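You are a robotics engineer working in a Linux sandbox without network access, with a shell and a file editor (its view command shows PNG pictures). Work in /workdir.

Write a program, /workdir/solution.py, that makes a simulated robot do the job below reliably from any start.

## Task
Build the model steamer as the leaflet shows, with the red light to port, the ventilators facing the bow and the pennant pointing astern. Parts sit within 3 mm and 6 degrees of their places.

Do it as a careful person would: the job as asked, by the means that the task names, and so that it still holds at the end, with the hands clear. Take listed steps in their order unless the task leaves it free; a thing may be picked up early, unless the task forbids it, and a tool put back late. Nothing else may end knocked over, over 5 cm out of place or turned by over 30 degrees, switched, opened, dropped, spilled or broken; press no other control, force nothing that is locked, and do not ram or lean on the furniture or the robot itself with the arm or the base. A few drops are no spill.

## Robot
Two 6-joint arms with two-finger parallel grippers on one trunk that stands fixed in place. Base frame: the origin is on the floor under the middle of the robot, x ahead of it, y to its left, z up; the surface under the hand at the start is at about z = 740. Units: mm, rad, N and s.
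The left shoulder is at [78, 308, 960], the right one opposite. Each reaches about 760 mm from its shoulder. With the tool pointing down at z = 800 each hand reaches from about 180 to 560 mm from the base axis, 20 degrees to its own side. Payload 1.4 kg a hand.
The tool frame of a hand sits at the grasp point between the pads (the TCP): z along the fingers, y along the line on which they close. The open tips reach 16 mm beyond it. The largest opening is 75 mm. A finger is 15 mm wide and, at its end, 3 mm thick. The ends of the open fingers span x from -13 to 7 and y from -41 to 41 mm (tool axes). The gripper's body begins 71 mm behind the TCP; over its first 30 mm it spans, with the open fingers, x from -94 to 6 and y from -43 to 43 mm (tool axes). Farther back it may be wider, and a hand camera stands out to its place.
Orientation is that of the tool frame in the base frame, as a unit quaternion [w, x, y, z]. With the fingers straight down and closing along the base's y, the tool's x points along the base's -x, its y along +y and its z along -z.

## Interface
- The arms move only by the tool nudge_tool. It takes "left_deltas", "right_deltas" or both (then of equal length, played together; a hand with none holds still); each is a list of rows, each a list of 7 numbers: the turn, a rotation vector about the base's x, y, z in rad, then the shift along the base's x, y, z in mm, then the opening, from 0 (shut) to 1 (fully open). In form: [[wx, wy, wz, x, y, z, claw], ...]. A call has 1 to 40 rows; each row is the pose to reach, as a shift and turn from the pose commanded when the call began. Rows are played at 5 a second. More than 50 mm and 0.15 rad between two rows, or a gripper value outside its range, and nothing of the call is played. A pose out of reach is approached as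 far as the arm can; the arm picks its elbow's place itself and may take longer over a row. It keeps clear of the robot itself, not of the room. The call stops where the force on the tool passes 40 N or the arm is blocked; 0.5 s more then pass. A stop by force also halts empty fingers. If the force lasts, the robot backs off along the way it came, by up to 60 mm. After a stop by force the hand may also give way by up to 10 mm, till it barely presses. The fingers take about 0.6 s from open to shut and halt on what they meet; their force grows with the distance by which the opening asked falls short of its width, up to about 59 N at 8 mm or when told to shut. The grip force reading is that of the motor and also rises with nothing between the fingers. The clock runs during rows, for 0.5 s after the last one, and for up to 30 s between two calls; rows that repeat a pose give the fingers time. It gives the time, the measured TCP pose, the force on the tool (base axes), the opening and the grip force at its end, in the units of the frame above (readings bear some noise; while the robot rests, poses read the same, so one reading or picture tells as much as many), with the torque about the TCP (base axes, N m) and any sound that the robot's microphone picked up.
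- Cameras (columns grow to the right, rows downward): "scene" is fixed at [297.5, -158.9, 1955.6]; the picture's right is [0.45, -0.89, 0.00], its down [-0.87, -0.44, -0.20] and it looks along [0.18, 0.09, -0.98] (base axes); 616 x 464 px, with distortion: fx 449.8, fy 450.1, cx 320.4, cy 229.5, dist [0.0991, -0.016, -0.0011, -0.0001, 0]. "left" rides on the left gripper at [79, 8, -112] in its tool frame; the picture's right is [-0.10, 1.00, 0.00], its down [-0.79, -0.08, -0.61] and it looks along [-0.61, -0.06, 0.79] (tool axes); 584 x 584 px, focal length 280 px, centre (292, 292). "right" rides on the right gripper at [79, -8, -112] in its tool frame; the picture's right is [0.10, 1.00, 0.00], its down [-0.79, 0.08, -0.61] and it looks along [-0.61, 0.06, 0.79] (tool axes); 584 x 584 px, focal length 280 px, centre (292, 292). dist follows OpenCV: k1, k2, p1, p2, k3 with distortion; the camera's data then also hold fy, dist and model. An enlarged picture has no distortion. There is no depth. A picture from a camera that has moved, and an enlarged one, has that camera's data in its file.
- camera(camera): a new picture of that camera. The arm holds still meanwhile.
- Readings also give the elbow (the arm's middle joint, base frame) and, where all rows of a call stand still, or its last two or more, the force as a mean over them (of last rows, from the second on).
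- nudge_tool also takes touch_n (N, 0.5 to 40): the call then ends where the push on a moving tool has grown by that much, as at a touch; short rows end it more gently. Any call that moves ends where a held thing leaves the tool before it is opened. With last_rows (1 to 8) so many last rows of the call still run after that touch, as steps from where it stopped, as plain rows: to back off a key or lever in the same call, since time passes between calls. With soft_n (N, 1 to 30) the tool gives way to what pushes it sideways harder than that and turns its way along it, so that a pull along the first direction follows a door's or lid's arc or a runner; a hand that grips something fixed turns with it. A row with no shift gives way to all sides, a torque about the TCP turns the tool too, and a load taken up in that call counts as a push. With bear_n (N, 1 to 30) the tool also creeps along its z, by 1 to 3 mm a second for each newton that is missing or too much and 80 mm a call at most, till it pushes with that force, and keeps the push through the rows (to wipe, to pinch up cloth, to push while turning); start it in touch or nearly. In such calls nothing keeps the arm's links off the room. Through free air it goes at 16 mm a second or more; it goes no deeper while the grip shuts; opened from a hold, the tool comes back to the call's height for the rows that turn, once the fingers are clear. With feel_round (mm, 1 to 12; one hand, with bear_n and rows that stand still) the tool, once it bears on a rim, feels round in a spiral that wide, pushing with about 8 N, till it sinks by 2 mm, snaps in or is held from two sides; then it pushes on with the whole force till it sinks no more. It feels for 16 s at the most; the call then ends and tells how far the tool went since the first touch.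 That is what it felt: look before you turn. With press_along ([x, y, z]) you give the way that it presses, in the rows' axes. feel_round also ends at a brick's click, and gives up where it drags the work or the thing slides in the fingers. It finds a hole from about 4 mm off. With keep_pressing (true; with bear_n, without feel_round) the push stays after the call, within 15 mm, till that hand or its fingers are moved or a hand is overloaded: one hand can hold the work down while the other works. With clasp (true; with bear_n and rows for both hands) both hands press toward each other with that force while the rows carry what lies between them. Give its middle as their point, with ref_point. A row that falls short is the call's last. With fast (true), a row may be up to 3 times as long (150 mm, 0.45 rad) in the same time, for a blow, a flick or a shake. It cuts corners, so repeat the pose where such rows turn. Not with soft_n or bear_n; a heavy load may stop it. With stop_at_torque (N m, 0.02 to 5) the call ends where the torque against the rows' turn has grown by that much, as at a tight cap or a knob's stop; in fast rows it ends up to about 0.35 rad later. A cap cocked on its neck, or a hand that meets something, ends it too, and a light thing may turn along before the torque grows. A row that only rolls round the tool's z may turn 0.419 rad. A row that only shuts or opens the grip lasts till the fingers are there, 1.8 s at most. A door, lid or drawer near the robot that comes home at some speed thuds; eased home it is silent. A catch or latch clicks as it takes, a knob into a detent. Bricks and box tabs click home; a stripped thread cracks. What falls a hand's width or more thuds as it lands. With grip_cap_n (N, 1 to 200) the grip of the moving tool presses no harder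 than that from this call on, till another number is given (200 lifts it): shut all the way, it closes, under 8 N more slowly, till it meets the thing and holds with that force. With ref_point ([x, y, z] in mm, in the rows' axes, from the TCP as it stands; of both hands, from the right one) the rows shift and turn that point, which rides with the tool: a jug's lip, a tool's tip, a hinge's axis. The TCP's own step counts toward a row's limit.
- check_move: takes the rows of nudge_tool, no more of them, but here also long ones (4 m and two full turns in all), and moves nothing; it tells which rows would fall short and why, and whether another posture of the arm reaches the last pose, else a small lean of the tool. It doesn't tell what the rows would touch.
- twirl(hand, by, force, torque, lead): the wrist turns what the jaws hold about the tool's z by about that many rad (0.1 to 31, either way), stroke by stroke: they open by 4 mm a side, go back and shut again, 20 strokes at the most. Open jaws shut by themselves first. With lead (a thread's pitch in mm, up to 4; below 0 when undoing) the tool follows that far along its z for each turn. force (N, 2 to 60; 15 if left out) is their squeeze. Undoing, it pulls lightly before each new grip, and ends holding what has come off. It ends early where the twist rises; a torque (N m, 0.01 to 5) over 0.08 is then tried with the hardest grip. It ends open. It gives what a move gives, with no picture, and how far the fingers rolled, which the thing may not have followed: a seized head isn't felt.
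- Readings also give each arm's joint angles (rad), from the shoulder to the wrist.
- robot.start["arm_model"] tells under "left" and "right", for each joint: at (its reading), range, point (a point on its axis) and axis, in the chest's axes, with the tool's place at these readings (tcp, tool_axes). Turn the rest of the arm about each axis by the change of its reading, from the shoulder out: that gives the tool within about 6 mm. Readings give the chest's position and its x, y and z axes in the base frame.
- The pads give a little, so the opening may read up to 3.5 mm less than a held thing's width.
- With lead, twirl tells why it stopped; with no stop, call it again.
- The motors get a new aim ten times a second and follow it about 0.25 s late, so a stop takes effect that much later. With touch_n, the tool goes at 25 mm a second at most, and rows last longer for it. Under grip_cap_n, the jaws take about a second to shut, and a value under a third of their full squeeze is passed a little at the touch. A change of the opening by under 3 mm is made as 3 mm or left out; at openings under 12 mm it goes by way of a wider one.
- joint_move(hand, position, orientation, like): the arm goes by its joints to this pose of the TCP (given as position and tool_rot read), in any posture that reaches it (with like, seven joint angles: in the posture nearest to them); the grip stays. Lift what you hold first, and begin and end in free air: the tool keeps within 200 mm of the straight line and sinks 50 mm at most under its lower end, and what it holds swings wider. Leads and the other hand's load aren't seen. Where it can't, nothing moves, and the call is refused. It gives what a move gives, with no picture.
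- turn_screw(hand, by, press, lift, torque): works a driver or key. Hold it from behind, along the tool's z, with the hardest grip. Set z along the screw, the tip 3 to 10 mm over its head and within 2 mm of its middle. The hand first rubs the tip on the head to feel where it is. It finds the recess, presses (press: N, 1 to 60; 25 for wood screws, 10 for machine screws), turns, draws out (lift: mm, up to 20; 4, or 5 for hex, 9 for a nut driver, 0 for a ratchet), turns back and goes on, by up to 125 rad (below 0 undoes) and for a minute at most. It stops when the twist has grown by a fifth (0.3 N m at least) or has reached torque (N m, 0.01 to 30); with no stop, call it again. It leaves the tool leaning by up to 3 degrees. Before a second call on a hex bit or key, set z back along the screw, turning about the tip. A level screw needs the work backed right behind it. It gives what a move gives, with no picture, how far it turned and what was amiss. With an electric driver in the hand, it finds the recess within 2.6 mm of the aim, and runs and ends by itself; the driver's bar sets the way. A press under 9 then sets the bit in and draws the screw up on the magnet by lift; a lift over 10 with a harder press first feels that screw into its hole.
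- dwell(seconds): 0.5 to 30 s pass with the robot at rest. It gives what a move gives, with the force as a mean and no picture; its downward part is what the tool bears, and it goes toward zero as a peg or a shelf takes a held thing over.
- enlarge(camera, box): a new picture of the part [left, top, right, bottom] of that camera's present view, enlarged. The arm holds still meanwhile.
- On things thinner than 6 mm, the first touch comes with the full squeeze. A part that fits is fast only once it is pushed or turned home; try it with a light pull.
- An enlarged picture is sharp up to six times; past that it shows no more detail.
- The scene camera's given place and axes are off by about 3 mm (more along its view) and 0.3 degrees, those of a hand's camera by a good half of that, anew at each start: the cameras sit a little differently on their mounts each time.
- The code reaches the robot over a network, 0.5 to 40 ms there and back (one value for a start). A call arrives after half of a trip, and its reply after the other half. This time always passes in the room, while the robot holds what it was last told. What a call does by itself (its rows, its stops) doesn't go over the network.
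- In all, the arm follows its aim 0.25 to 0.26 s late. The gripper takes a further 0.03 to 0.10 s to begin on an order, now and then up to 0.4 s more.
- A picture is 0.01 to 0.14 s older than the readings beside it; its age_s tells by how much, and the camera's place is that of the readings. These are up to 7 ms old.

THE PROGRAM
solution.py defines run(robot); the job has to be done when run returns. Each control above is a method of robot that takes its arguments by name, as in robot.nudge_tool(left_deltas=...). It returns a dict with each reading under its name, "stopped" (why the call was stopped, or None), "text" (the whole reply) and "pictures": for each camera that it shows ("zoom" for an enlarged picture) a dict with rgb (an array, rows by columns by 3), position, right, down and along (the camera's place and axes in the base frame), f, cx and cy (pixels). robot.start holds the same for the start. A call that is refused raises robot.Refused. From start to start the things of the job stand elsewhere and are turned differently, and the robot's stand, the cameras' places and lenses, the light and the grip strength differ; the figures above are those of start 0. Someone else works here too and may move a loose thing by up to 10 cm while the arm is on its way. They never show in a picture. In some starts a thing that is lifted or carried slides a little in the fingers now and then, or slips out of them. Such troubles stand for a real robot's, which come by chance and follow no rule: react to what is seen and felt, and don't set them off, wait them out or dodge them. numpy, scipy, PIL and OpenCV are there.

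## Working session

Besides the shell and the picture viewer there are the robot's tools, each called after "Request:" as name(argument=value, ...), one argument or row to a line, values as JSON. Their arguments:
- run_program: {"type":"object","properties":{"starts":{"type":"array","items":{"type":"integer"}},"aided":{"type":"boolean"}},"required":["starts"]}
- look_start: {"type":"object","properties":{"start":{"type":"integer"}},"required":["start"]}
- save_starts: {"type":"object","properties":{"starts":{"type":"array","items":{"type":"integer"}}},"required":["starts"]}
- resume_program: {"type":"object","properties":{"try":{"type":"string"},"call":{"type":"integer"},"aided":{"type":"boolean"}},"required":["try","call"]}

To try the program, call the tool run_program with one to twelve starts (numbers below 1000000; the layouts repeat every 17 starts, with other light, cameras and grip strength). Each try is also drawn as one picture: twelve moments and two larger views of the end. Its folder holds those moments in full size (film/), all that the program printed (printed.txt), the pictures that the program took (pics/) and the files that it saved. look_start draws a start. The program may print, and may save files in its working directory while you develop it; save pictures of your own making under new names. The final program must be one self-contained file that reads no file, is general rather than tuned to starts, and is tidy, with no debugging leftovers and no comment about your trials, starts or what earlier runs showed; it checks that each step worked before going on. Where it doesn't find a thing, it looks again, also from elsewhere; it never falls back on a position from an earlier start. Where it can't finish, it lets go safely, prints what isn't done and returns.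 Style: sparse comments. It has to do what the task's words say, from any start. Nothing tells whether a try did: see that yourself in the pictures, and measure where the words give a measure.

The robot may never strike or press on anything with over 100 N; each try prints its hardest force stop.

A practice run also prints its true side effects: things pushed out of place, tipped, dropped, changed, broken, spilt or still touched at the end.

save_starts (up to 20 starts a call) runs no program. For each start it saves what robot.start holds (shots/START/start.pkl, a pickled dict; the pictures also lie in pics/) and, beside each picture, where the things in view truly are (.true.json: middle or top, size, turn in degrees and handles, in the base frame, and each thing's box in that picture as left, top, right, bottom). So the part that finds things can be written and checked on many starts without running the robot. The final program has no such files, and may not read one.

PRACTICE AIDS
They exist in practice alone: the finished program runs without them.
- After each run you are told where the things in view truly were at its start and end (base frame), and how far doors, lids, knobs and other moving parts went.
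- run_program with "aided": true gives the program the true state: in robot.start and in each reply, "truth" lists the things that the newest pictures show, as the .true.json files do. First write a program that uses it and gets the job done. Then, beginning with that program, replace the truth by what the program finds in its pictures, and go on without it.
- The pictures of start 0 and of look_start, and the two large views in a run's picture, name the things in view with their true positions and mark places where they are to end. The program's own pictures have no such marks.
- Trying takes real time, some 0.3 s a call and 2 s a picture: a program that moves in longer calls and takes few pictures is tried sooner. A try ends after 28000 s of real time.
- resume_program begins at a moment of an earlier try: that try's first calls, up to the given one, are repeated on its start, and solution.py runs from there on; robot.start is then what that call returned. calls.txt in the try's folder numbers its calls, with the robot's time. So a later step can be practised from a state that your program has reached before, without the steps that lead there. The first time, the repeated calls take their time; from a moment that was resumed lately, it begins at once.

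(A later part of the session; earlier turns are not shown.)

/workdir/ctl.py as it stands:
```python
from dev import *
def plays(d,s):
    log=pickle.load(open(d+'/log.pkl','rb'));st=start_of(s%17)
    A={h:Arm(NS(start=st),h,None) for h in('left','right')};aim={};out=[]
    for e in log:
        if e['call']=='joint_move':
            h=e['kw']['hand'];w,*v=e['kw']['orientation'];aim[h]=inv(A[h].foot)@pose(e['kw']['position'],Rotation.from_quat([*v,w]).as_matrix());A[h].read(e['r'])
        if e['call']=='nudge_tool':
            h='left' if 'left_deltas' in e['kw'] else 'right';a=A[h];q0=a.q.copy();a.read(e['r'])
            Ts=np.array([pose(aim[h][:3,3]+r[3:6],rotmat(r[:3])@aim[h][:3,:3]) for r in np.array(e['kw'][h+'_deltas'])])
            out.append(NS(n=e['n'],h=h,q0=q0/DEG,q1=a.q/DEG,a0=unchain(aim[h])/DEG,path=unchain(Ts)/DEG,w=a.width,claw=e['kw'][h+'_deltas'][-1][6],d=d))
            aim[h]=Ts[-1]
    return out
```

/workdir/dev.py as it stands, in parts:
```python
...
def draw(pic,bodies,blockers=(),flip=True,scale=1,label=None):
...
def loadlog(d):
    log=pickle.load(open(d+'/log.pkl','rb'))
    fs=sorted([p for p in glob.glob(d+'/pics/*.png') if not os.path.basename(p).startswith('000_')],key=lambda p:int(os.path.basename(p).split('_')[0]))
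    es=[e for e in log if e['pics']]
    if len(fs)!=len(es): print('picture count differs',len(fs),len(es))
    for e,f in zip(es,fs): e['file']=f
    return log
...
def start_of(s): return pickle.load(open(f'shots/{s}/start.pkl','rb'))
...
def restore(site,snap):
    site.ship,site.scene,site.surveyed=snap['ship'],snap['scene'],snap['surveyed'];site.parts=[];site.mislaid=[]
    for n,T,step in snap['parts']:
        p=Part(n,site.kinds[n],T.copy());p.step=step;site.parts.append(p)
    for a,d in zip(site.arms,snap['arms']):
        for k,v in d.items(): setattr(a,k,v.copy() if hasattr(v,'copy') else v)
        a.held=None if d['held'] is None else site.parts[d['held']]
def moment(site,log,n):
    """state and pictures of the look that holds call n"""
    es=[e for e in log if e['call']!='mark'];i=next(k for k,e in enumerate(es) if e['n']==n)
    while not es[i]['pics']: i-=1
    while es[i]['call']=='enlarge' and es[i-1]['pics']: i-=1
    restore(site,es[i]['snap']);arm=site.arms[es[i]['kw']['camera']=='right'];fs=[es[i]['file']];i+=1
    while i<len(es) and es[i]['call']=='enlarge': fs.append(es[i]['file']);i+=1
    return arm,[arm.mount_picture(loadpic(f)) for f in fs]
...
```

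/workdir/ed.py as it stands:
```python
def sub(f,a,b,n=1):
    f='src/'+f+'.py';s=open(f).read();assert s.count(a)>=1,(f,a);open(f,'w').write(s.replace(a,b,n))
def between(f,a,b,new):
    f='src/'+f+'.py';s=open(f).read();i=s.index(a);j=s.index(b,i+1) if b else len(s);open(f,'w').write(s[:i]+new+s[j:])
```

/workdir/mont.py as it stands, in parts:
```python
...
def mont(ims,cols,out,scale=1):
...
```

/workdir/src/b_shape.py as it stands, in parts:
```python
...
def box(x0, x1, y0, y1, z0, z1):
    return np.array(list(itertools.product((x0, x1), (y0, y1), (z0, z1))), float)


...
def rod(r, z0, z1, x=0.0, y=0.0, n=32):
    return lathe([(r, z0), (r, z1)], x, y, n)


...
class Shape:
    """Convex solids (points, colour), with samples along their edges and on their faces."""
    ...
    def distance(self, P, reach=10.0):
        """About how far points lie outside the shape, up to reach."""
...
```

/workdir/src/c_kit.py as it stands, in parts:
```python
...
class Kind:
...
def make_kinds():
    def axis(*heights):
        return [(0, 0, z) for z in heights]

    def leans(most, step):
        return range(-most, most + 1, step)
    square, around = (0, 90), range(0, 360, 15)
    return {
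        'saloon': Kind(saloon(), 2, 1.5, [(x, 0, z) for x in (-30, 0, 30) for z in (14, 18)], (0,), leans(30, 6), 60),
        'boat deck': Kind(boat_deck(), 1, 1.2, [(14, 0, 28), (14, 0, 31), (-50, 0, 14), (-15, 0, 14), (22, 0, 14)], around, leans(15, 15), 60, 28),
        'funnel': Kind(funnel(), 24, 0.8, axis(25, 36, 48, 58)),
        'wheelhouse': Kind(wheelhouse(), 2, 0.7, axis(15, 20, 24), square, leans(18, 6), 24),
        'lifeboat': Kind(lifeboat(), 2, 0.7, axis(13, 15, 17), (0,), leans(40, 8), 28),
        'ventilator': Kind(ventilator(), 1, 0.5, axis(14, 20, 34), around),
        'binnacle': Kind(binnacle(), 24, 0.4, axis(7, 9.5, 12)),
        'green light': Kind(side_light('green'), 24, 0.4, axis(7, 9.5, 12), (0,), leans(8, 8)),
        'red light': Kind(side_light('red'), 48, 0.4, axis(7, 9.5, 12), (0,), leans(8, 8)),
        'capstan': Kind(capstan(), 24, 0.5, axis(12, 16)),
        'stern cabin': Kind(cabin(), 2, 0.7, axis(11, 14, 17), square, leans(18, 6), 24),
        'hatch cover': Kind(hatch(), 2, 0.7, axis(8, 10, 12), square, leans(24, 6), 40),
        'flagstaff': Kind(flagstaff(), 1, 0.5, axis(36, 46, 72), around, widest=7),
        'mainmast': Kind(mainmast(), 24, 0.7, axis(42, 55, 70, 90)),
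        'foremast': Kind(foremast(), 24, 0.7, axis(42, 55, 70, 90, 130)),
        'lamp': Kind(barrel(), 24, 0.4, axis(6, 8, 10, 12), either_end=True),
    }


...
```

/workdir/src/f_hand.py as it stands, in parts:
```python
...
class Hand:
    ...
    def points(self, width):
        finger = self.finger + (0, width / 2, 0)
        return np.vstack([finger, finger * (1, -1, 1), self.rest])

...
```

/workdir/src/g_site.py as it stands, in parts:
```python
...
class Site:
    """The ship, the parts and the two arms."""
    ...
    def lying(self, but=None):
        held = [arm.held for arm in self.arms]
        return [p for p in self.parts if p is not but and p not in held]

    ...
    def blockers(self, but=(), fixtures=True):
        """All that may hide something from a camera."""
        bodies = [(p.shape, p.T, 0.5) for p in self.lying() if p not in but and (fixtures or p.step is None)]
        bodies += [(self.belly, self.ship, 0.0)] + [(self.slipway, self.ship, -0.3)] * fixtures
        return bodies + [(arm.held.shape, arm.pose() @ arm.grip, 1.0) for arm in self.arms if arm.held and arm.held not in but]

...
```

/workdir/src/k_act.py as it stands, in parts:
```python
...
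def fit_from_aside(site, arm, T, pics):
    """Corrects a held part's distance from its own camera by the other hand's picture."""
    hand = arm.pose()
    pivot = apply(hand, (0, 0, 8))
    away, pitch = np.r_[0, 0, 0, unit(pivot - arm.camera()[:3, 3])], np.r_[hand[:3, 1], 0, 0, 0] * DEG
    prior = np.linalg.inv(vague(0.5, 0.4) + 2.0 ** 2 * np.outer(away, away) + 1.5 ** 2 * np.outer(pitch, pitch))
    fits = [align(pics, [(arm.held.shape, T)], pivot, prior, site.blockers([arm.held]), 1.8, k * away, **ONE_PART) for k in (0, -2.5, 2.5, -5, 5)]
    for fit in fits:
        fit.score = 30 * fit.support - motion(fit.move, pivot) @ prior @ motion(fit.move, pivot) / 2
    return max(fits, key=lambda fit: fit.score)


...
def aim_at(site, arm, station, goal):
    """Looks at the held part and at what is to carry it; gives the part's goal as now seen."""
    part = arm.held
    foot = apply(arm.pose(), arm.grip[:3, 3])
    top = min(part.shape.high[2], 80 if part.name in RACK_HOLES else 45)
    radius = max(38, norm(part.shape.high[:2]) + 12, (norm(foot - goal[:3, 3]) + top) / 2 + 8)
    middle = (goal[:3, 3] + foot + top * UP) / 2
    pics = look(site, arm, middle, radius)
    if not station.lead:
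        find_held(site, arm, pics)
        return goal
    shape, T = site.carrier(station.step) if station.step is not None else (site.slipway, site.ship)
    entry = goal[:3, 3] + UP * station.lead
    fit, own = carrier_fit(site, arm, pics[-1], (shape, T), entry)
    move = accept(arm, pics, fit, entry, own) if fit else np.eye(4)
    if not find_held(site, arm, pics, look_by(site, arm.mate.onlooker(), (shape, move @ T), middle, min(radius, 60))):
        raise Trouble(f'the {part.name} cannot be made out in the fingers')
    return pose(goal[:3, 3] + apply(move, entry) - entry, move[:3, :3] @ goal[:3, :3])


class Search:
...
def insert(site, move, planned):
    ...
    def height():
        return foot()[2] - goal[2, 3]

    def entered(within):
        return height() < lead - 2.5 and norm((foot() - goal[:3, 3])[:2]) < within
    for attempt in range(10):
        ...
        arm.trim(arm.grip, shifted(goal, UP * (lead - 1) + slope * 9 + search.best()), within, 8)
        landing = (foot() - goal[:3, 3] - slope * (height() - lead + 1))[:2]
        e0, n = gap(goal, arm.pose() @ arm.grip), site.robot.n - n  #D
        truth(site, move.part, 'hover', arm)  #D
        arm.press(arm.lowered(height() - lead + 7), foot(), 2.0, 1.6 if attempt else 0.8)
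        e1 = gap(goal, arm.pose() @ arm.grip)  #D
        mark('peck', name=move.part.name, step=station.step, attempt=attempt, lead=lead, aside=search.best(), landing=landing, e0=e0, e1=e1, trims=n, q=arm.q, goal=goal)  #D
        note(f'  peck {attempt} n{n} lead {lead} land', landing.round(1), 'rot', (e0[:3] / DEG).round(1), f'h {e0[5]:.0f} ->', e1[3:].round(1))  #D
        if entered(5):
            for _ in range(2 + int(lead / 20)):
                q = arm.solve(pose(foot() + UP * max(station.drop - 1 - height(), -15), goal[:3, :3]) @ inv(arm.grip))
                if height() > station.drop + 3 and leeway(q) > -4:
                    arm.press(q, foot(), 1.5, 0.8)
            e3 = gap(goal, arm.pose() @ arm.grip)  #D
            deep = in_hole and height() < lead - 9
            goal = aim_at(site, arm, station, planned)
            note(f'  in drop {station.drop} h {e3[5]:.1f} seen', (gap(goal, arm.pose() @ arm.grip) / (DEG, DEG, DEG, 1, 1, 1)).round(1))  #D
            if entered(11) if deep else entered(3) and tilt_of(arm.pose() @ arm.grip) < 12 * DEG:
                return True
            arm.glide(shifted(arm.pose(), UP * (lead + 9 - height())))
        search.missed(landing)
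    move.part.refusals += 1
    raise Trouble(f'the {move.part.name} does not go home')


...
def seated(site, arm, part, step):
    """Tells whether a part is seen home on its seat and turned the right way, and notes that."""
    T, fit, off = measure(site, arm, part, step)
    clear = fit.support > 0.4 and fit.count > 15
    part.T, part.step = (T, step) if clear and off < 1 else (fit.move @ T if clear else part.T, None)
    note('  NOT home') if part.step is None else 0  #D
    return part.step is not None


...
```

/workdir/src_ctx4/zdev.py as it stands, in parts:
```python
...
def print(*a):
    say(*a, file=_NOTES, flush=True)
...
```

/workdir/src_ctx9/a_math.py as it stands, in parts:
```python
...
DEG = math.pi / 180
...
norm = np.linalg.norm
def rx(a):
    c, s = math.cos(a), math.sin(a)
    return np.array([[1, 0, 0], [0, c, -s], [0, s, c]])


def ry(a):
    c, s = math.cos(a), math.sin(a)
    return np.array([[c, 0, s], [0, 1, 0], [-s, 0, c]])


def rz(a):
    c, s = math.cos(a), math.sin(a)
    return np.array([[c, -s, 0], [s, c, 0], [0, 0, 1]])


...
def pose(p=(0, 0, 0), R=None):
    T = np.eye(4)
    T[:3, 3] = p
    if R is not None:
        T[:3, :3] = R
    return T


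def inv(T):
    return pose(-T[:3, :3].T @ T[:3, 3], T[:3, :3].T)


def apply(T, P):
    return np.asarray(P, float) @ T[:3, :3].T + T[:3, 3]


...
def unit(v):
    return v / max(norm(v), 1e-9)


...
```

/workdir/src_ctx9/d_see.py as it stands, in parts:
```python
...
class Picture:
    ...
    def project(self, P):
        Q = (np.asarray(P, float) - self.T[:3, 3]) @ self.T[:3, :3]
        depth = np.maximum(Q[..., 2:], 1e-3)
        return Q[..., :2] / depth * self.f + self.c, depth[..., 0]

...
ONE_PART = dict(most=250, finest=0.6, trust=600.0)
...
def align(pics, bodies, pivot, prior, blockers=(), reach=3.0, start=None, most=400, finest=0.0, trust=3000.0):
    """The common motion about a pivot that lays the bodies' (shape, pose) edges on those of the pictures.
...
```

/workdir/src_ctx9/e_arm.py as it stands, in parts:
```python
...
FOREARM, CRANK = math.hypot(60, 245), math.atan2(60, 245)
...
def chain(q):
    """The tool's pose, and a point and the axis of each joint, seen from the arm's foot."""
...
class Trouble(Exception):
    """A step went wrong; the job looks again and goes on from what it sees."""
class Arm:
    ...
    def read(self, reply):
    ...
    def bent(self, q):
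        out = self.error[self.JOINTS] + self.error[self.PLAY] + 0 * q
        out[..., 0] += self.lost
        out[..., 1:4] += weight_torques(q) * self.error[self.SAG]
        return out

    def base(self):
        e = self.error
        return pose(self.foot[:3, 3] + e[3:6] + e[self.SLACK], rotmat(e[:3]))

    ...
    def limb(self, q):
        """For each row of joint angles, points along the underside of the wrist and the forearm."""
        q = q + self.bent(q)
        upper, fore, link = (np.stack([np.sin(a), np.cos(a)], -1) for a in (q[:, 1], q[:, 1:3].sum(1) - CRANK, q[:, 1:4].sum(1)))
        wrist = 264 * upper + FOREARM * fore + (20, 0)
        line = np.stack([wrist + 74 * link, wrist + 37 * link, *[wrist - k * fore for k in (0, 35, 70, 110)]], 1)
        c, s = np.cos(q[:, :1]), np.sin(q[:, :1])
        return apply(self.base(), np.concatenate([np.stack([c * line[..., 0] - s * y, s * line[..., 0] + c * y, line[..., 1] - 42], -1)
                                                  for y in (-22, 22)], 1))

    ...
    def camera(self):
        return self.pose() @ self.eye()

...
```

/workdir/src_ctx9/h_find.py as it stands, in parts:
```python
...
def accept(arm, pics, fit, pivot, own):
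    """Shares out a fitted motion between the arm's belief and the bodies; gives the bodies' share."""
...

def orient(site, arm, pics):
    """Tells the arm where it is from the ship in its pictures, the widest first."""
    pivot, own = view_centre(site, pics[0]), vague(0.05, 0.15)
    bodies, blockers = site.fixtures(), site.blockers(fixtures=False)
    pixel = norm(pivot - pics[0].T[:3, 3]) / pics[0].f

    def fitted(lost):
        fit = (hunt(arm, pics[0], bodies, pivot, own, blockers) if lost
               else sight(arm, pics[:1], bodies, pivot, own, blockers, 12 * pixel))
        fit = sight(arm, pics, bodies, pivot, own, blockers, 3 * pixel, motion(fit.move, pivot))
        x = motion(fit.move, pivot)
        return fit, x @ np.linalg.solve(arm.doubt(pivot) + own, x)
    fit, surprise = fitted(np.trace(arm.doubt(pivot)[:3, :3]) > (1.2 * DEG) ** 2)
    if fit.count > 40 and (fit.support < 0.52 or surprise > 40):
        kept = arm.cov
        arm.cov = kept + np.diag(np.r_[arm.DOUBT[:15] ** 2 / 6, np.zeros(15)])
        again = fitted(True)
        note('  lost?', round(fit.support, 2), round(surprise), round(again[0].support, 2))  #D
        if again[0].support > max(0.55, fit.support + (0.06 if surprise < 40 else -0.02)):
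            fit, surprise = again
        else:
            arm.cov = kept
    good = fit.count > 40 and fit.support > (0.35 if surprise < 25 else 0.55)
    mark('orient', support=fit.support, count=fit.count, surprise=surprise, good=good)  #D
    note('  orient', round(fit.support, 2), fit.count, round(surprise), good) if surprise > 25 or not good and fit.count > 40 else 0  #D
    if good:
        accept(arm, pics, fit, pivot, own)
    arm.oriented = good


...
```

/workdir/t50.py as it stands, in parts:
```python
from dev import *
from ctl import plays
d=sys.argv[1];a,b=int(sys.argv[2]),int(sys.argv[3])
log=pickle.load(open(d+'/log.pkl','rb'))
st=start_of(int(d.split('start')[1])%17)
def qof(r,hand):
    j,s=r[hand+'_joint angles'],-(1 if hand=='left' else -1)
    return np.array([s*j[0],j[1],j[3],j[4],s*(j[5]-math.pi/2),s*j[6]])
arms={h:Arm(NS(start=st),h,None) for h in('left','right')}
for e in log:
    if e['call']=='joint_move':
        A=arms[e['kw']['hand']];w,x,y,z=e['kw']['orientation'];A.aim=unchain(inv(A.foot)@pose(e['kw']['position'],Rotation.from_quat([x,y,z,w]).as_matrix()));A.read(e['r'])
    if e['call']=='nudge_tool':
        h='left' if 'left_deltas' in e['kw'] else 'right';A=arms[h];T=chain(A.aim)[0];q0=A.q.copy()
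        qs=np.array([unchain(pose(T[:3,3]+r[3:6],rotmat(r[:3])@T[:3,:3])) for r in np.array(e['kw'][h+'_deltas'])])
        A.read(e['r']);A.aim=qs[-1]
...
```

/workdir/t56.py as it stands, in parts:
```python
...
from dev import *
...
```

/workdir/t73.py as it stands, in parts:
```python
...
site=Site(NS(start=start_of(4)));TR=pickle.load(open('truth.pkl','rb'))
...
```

```bash
cd /workdir && export OMP_NUM_THREADS=1 OPENBLAS_NUM_THREADS=1 && python3 t50.py runs/018_start33 270 289 | cut -c1-170; python3 t56.py 018_start33 0.7 273 291z
```

```text
270 13 want [-0.06 -7.46 -1.52  8.77  0.11 -0.03] got [-0.15 -7.55 -1.5   8.7  -0.07 -0.01] dp [-8.1 -0.4 44. ] F [3. 0. 1.] ('q', array([ -2.,  16., 119.,  35.,  -1.,   
271 22 want [ 24.4   30.38 -28.67  33.98  28.12 -44.23] got [ 24.38  30.68 -28.37  33.58  27.77 -43.82] dp [ 11.8  29.5 -11.2] F [-1. -0.  1.] 
274 7 want [-1.36  0.23  3.06 -3.98  1.17 -2.02] got [-0.52 -0.17  2.62 -4.37  1.13 -2.1 ] dp [  2.8  -5.8 -10.2] F [-1.  2.  0.] 
275 5 want [-1.36  0.98  0.19  1.02  0.13  0.31] got [-0.33  0.18 -0.36  0.68 -0.02  0.68] dp [-0.9 -1.9  1. ] F [-2.  0.  1.] 
276 5 want [-1.33  1.37  0.35  0.72  0.12 -0.13] got [-0.02  0.17 -0.27  0.48  0.14  0.13] dp [-0.2 -0.4  0.8] F [-3.  1.  3.] 
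277 4 want [-1.65  1.71  0.44  0.56 -0.22 -0.22] got [-0.04  0.04 -0.21  0.38 -0.21 -0.16] dp [-0.3  0.1  0.5] F [3. 3. 1.] 
278 4 want [-1.99  2.22  0.48  0.24 -0.19  0.06] got [-0.01  0.12 -0.14  0.25 -0.42  0.31] dp [-1.1  0.7 -0.6] F [-2.  3.  3.] 
279 4 want [-2.11  2.24  0.48  0.12  0.13 -0.18] got [-0.09  0.15 -0.36  0.57  0.    0.02] dp [-0.1 -0.6  1. ] F [-7.  2.  4.] 
280 11 want [-3.42  2.13  5.81 -7.76  1.11 -2.67] got [-0.12 -1.2   3.95 -8.16  0.92 -2.53] dp [  8.7  -0.9 -14.1] F [1. 6. 7.] 
281 7 want [-3.38  3.    3.22  0.16  0.1  -0.13] got [ 0.02 -0.23  0.76 -1.55  0.02  0.09] dp [ 0.9  0.5 -2.7] F [-3.  5.  6.] 
282 7 want [-3.37  2.87  3.08  2.03  0.1  -0.32] got [-0.03 -0.18  0.42 -0.85 -0.03 -0.27] dp [ 0.8  0.1 -1.3] F [-1.  6.  6.] 
283 7 want [-3.34  2.7   3.13  2.61  0.09 -0.25] got [ 0.03 -0.16  0.61 -1.3   0.03  0.02] dp [ 1.   0.5 -2.3] F [-1.  6.  5.] 
284 7 want [-3.34  2.4   3.16  3.09  0.08 -0.44] got [-0.02 -0.13  0.39 -0.81 -0.03 -0.39] dp [ 0.9  0.1 -1.3] F [2. 6. 5.] 
285 7 want [-3.3   2.21  3.22  3.37  0.07 -0.3 ] got [-0.06 -0.18  0.69 -1.51 -0.02 -0.41] dp [ 1.5  0.1 -2.6] F [3. 7. 3.] 
286 7 want [-2.68  2.5   1.38  4.38  0.07  0.28] got [ 0.12  0.08 -0.35  0.73 -0.07  0.4 ] dp [-0.9  0.7  1.2] F [-2.  4.  4.] 
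287 1 want [-2.8   2.42  1.72  3.65  0.14 -0.13] got [ 0.   -0.    0.01  0.01 -0.    0.01] dp [-0.1 -0.  -0. ] F [-2.  4.  4.] 
288 13 want [ 2.07 -1.5  -4.55 10.98 -0.82  3.42] got [ 1.96 -1.48 -4.67 11.08 -0.95  3.37] dp [-8.9 12.  32.7] F [-1. -1. -1.] 
289 4 want [-0.95  3.01 -2.83  5.13 -0.08  0.48] got [-0.59  3.02 -2.93  5.08 -0.13  0.72] dp [-6.4 -5.4 -0.3] F [-5. -3.  1.] 
```

View /workdir/v/m.png

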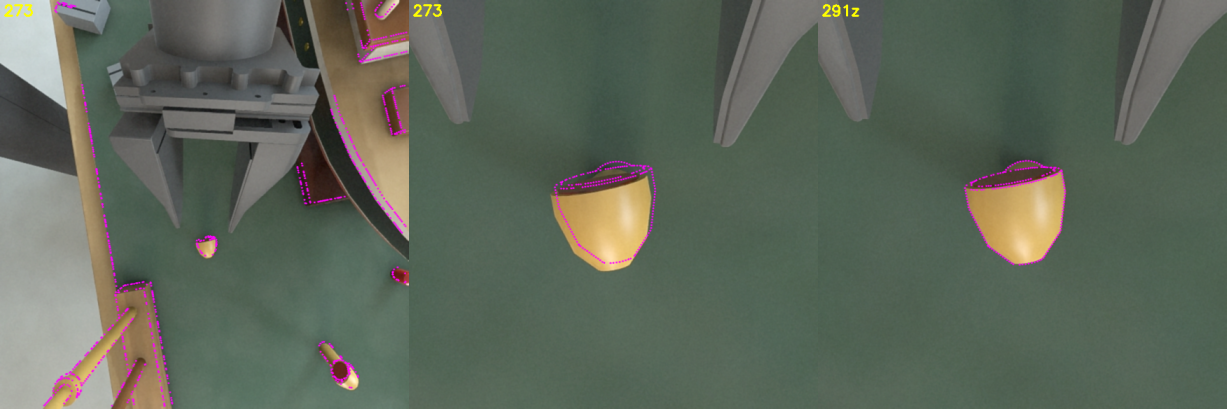

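```bash
cd /workdir && export OMP_NUM_THREADS=1 OPENBLAS_NUM_THREADS=1 && cat > t74.py <<'E'
"what is nearest to the arm at a call: t74 RUN HAND N..."
from dev import *
d='runs/'+sys.argv[1];log=loadlog(d);site=Site(NS(start=start_of(0)));arm=site.arms[sys.argv[2]=='r']
for n in map(int,sys.argv[3:]):
    moment(site,log,n);e=next(e for e in log if e.get('n')==n);arm.read(e['r']);T=arm.pose();print(n,'q',(arm.q/DEG).round(),'tcp',T[:3,3].round(),'z',T[:3,2])
    _,pts,axes=chain(arm.q+arm.bent(arm.q));pts=apply(arm.base(),pts);print(' elbow',pts[2].round(),'wrist',pts[3].round(),'knuckle',pts[4].round(),'camera',arm.camera()[:3,3].round())
    H=site.hand.points(arm.width)
    for nm,s,B in [('slip',site.slipway,site.ship)]+[(p.name,p.shape,p.T) for p in site.lying()]:
        dist=s.distance(apply(inv(B)@T,H),60);P=apply(B,s.edge)
        seg=lambda a,b: norm(P-(a+np.clip((P-a)@(b-a)/((b-a)@(b-a)),0,1)[:,None]*(b-a)),axis=1).min()
        if dist.min()<40 or min(seg(pts[2],pts[3]),seg(pts[3],pts[4]))<90:
            Q=apply(inv(T),P);back=Q[Q[:,2]<-57];k=norm(back[:,:2]-(-44,0),axis=1).argmin() if len(back) else None
            print('  ',nm,'hand',dist.min().round(1),'at',H[dist.argmin()].round(),'forearm',seg(pts[2],pts[3]).round(),'link',seg(pts[3],pts[4]).round(),'nearest behind',back[k].round() if k is not None else '')
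E
python3 t74.py 018_start33 r 273 275 279 285 296 303
```

```text
Traceback (most recent call last):
  File "/workdir/t74.py", line 5, in <module>
    moment(site,log,n);e=next(e for e in log if e.get('n')==n);arm.read(e['r']);T=arm.pose();print(n,'q',(arm.q/DEG).round(),'tcp',T[:3,3].round(),'z',T[:3,2])
                                                               ~~~~~~~~^^^^^^^^
  File "src/e_arm.py", line 83, in read
    j, s = reply[self.hand + '_joint angles'], -self.side
           ~~~~~^^^^^^^^^^^^^^^^^^^^^^^^^^^^^
KeyError: 'right_joint angles'
```

```bash
cd /workdir && export OMP_NUM_THREADS=1 OPENBLAS_NUM_THREADS=1 && python3 t74.py 018_start33 r 274 275 279 285 296 303
```

```text
274 q [ 22.  46.  93.  64.  28. -46.] tcp [ 384. -282.  817.] z [-0.13 -0.57 -0.81]
 elbow [ 249. -216. 1143.] wrist [ 439. -142.  995.] knuckle [ 414. -153.  926.] camera [ 389. -282.  956.]
   slip hand 23.1 at [-94. -43. -97.] forearm 150.0 link 112.0 nearest behind [-72. -74. -72.]
   boat deck hand 27.4 at [ -75.  -43. -101.] forearm 128.0 link 89.0 nearest behind [ -66.  -71. -108.]
   funnel hand 60.0 at [-23.  18.  -7.] forearm 89.0 link 88.0 nearest behind [ -62.  -96. -207.]
   ventilator hand 17.0 at [ 6. 18. 16.] forearm 264.0 link 203.0 nearest behind 
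275 q [ 21.  47.  93.  65.  28. -45.] tcp [ 383. -284.  817.] z [-0.14 -0.57 -0.81]
 elbow [ 250. -217. 1143.] wrist [ 441. -144.  995.] knuckle [ 415. -154.  926.] camera [ 388. -284.  957.]
   slip hand 22.3 at [-94. -43. -97.] forearm 149.0 link 112.0 nearest behind [-73. -74. -72.]
   boat deck hand 26.5 at [ -75.  -43. -101.] forearm 127.0 link 88.0 nearest behind [ -66.  -70. -108.]
   funnel hand 60.0 at [-23.  18.  -7.] forearm 87.0 link 86.0 nearest behind [ -65.  -94. -209.]
   ventilator hand 17.5 at [ 6. 18. 16.] forearm 263.0 link 202.0 nearest behind 
279 q [ 21.  47.  92.  66.  28. -45.] tcp [ 381. -284.  819.] z [-0.16 -0.57 -0.81]
 elbow [ 252. -217. 1141.] wrist [ 444. -144.  995.] knuckle [ 416. -155.  927.] camera [ 389. -284.  958.]
   slip hand 22.3 at [-94. -43. -97.] forearm 147.0 link 112.0 nearest behind [-74. -74. -73.]
   boat deck hand 26.3 at [ -75.  -43. -101.] forearm 126.0 link 87.0 nearest behind [ -68.  -70. -110.]
   funnel hand 60.0 at [-23.  18.  -7.] forearm 85.0 link 84.0 nearest behind [ -65.  -91. -210.]
   ventilator hand 19.3 at [ -5. -18.  16.] forearm 264.0 link 202.0 nearest behind 
285 q [ 21.  45.  99.  52.  29. -48.] tcp [ 395. -284.  796.] z [-0.03 -0.53 -0.85]
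 elbow [ 246. -220. 1148.] wrist [ 426. -152.  986.] knuckle [ 410. -159.  914.] camera [ 386. -291.  935.]
   slip hand 17.3 at [-94. -43. -97.] forearm 151.0 link 105.0 nearest behind [-66. -69. -78.]
   saloon hand 39.3 at [ -94.  -43. -101.] forearm 144.0 link 105.0 nearest behind [ -68.  -90. -109.]
   boat deck hand 27.2 at [ -68.  -43. -101.] forearm 125.0 link 84.0 nearest behind [ -62.  -69. -114.]
   ventilator hand 8.2 at [ 6. 18. 16.] forearm 248.0 link 189.0 nearest behind 
296 q [ 21.  47.  92.  66.  28. -45.] tcp [ 382. -284.  818.] z [-0.15 -0.57 -0.81]
 elbow [ 251. -217. 1142.] wrist [ 443. -144.  995.] knuckle [ 416. -155.  927.] camera [ 389. -284.  957.]
   slip hand 22.1 at [-94. -43. -97.] forearm 148.0 link 111.0 nearest behind [-73. -74. -73.]
   boat deck hand 26.4 at [ -75.  -43. -101.] forearm 126.0 link 87.0 nearest behind [ -67.  -70. -110.]
   funnel hand 60.0 at [-23.  18.  -7.] forearm 86.0 link 85.0 nearest behind [ -64.  -93. -210.]
   ventilator hand 18.2 at [ 6. 18. 16.] forearm 264.0 link 202.0 nearest behind 
303 q [ 21.  45.  98.  52.  29. -48.] tcp [ 395. -283.  797.] z [-0.03 -0.53 -0.85]
 elbow [ 246. -220. 1148.] wrist [ 426. -151.  986.] knuckle [ 409. -158.  915.] camera [ 385. -290.  936.]
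   slip hand 17.2 at [-94. -43. -97.] forearm 151.0 link 106.0 nearest behind [-66. -69. -77.]
   saloon hand 39.2 at [ -94.  -43. -101.] forearm 144.0 link 105.0 nearest behind [ -68.  -90. -108.]
   boat deck hand 26.8 at [ -68.  -43. -101.] forearm 126.0 link 85.0 nearest behind [ -62.  -69. -113.]
   ventilator hand 8.7 at [ 6. 18. 16.] forearm 249.0 link 190.0 nearest behind 
```

```bash
cd /workdir && export OMP_NUM_THREADS=1 OPENBLAS_NUM_THREADS=1 && cat > t75.py <<'E'
"the other hand as the onlooker sees it"
from dev import *
d='runs/'+sys.argv[1];log=loadlog(d);site=Site(NS(start=start_of(0)));ims=[];c=[]
for e in log:
    if e['call']=='camera' and e['kw']['camera']!='scene' and e['snap']['surveyed']:
        restore(site,e['snap']);arm=site.arms[e['kw']['camera']=='right'];M=arm.mate.pose();C=arm.camera();Q=apply(inv(C)@M,(-44,0,-130))
        if Q[2]>100 and np.abs(Q[:2]/Q[2]).max()<.8: c.append((norm(Q),e['n'],(inv(M)@C)[:3,3].round()))
c.sort(key=lambda x:x[0]);use=[]
for x in c:
    if all(norm(unit(x[2])-unit(y[2]))>.35 for y in use): use.append(x)
for _,n,eye in use[:4]:
    arm,pics=moment(site,log,n);p=pics[0];orient(site,arm,pics);M=arm.mate.pose();p.hand=[];print(n,arm.hand,eye)
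    im=draw(p,[(site.hand.body,M)],scale=3,flip=False);uv=p.project(apply(M,(-44,0,-130)))[0]*3
    for y in (-70,70): cv2.circle(im,tuple((p.project(apply(M,(-65,y,-111)))[0]*3).astype(int)),7,(0,255,0) if y<0 else (0,255,255),-1)
    ims.append(cv2.getRectSubPix(im,(800,800),tuple(uv))[::-1,::-1].copy())
mont(ims,2,'v/m.png',.7)
E
python3 t75.py 018_start33
```

```text
698 left [161. 228. 134.]
578 left [  16.  468. -243.]
  lost? 0.4 3 0.4
1071 right [-161. -480.  115.]
506 right [-465. -185.  279.]
```

View /workdir/v/m.png

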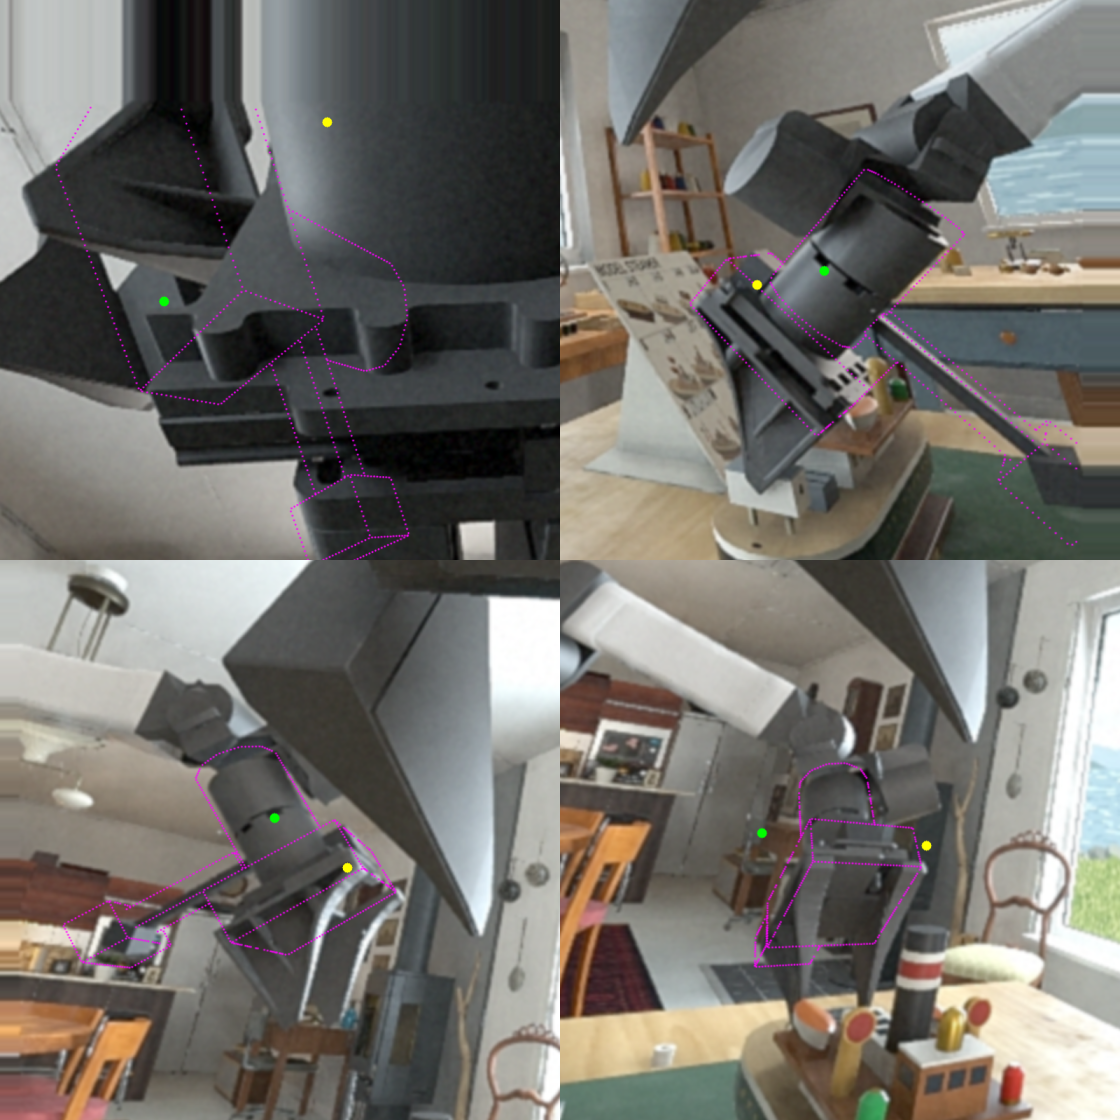

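```bash
cd /workdir && export OMP_NUM_THREADS=1 OPENBLAS_NUM_THREADS=1 && cat > t76.py <<'E'
from dev import *
d='runs/018_start33';log=loadlog(d);site=Site(NS(start=start_of(0)));ims=[]
X=pose(R=ry(-math.pi/2));Y=pose(R=rx(math.pi/2))
for n in (578,1071,506):
    arm,pics=moment(site,log,n);p=pics[0];orient(site,arm,pics);m=arm.mate;p.hand=[];q=m.q+m.bent(m.q)
    _,pts,axes=chain(q);L=m.base()@pose(pts[4],rz(q[0])@ry(q[1:4].sum()));F=m.base()@pose(pts[3],rz(q[0])@ry(q[1:3].sum()-CRANK))
    mot=Shape([(apply(X,rod(29,32,88,n=16)),'dark'),(apply(pose((0,0,-74))@Y,rod(30,-33,33,n=16)),'dark')],3);fo=Shape([(box(-22,22,-22,22,-250,-30),'dark')],3)
    im=draw(p,[(mot,L),(fo,F)],scale=3,flip=False);uv=p.project(L[:3,3])[0]*3
    ims.append(cv2.getRectSubPix(im,(600,600),tuple(uv))[::-1,::-1].copy())
mont(ims,3,'v/m.png',.75)
E
python3 t76.py
```

```text
  lost? 0.4 3 0.4
```

View /workdir/v/m.png

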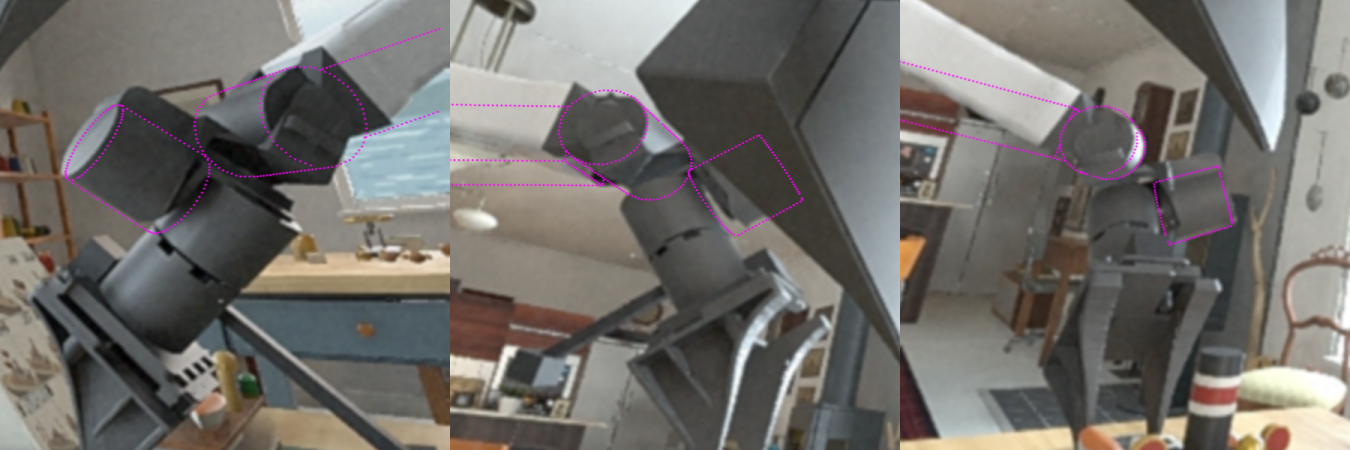

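```bash
cd /workdir && export OMP_NUM_THREADS=1 OPENBLAS_NUM_THREADS=1 && cat > e8.py <<'E'
from ed import *
sub('e_arm',"        line = np.stack([wrist + 74 * link, wrist + 37 * link, *[wrist - k * fore for k in (0, 35, 70, 110)]], 1)","        motor = [wrist + 74 * link + k * link[:, ::-1] * (-1, 1) for k in (0, 40, 78)]\n        line = np.stack([*motor, wrist + 37 * link, *[wrist - k * fore for k in (0, 35, 70, 110)]], 1)")
sub('e_arm',"points along the underside of the wrist and the forearm","points along the underside of the wrist, its motor and the forearm")
sub('h_find',"        if again[0].support > max(0.55, fit.support + (0.06 if surprise < 40 else -0.02)):","        if again[0].support > max(convincing(again[0]), fit.support + (0.06 if surprise < 25 else -0.02)):")
sub('h_find',"(fit.support < 0.52 or surprise > 40)","(fit.support < 0.5 or surprise > 30)")
sub('h_find',"(0.35 if surprise < 25 else 0.55)","(0.35 if surprise < 25 else convincing(fit))")
sub('h_find',"def orient(","def convincing(fit):\n    \"\"\"The support that a fit needs where it goes against what was believed.\"\"\"\n    return 0.42 if fit.count > 1000 else 0.55\n\n\ndef orient(")
sub('c_kit',"axis(42, 55, 70, 90, 130)","axis(42, 55, 70, 90)")
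sub('k_act',"    fits = [align(pics, [(arm.held.shape, T)], pivot, prior, site.blockers([arm.held]), 1.8, k * away, **ONE_PART) for k in (0, -2.5, 2.5, -5, 5)]\n",
"    lever = norm(T[:3, 3] - pivot)\n    starts = [k * away for k in (0, -2.5, 2.5, -5, 5)] + [k * pitch / (lever * DEG) for k in (-7, -3.5, 3.5, 7) if lever > 35]\n    fits = [align(pics, [(arm.held.shape, T)], pivot, prior, site.blockers([arm.held]), 1.8, start, **ONE_PART) for start in starts]\n")
sub('k_act',"    move = accept(arm, pics, fit, entry, own) if fit else np.eye(4)\n","    if not fit and not arm.oriented:\n        raise Trouble('the ship cannot be made out')\n    move = accept(arm, pics, fit, entry, own) if fit else np.eye(4)\n")
sub('k_act',"    def entered(within):\n        return height() < lead - 2.5 and","    def entered(depth, within):\n        return height() < lead - depth and")
sub('k_act',"if entered(5):","if entered(2.5, 5):")
sub('k_act',"if entered(11) if deep else entered(3) and","if entered(9, 11) if deep else entered(3.6, 3) and")
sub('k_act',"clear = fit.support > 0.4 and","clear = fit.support > 0.36 and")
E
python3 e8.py; (python3 t73.py 018_start18:1:44 018_start17:1:44 018_start33:1:44 018_start25:428:440 2>&1 | grep -v fingers > o1.txt &  python3 t73.py 018_start27:1:44 018_start25:1:44 017_start12:1:44 017_start9:1:44 2>&1 | grep -v fingers > o2.txt; wait); cat o1.txt o2.txt | cut -c1-250
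```

```text
== 018_start18:1:44 27 missing [] 1+38s []
  hatch cover  col 0.94 sup 0.90 sh 1.00 [467. -88. 758.] tilt 179/0 [-0.21 -0.15 -0.2 ] yaw 0 <<<<
== 018_start17:1:44 27 missing [] 1+43s []
  red light    col 0.23 sup 0.78 sh 0.99 [ 638. -381.  759.] tilt 1/0 [ 0.32 -0.31 -0.49] yaw 0
== 018_start33:1:44 27 missing [] 1+41s []
== 018_start25:428:440 9 missing ['red light', 'binnacle', 'capstan', 'hatch cover', 'hatch cover', 'lamp'] 0+37s [('hatch cover', array([607.,  18., 961.]), np.float64(0.1), np.float64(0.47), np.float64(1.0)), ('hatch cover', array([610.,  18., 960.
  flagstaff    col 0.70 sup 0.61 sh 0.85 [ 402. -319.  790.] tilt 3
  stern cabin  col 0.18 sup 0.49 sh 0.99 [594. 104. 902.] tilt 107/0 [  89.58 -189.22  140.7 ] yaw -89 <<<<
  ventilator   col 0.23 sup 0.66 sh 0.57 [ 382. -336.  778.] tilt 75/86 [-281.61 -346.74  -97.21] yaw 0 <<<<
== 018_start27:1:44 27 missing ['lamp'] 1+39s [('lamp', array([568., 136., 850.]), np.float64(0.63), np.float64(0.32), np.float64(1.0))]
  red light    col 0.22 sup 0.80 sh 1.00 [490. -37. 759.] tilt 1/0 [-0.14 -0.44  0.19] yaw 0
  binnacle     col 0.58 sup 0.52 sh 0.97 [400.  82. 758.] tilt 2/0 [ 0.13  0.47 -2.04] yaw 0
== 018_start25:1:44 27 missing [] 1+43s []
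== 017_start12:1:44 27 missing [] 1+43s []
  binnacle     col 0.58 sup 0.53 sh 1.00 [562. 223. 760.] tilt 1/0 [ 0.08  0.11 -0.39] yaw 0
== 017_start9:1:44 27 missing ['binnacle'] 1+48s [('binnacle', array([687., 309., 746.]), np.float64(0.01), np.float64(0.51), np.float64(1.0))]
```

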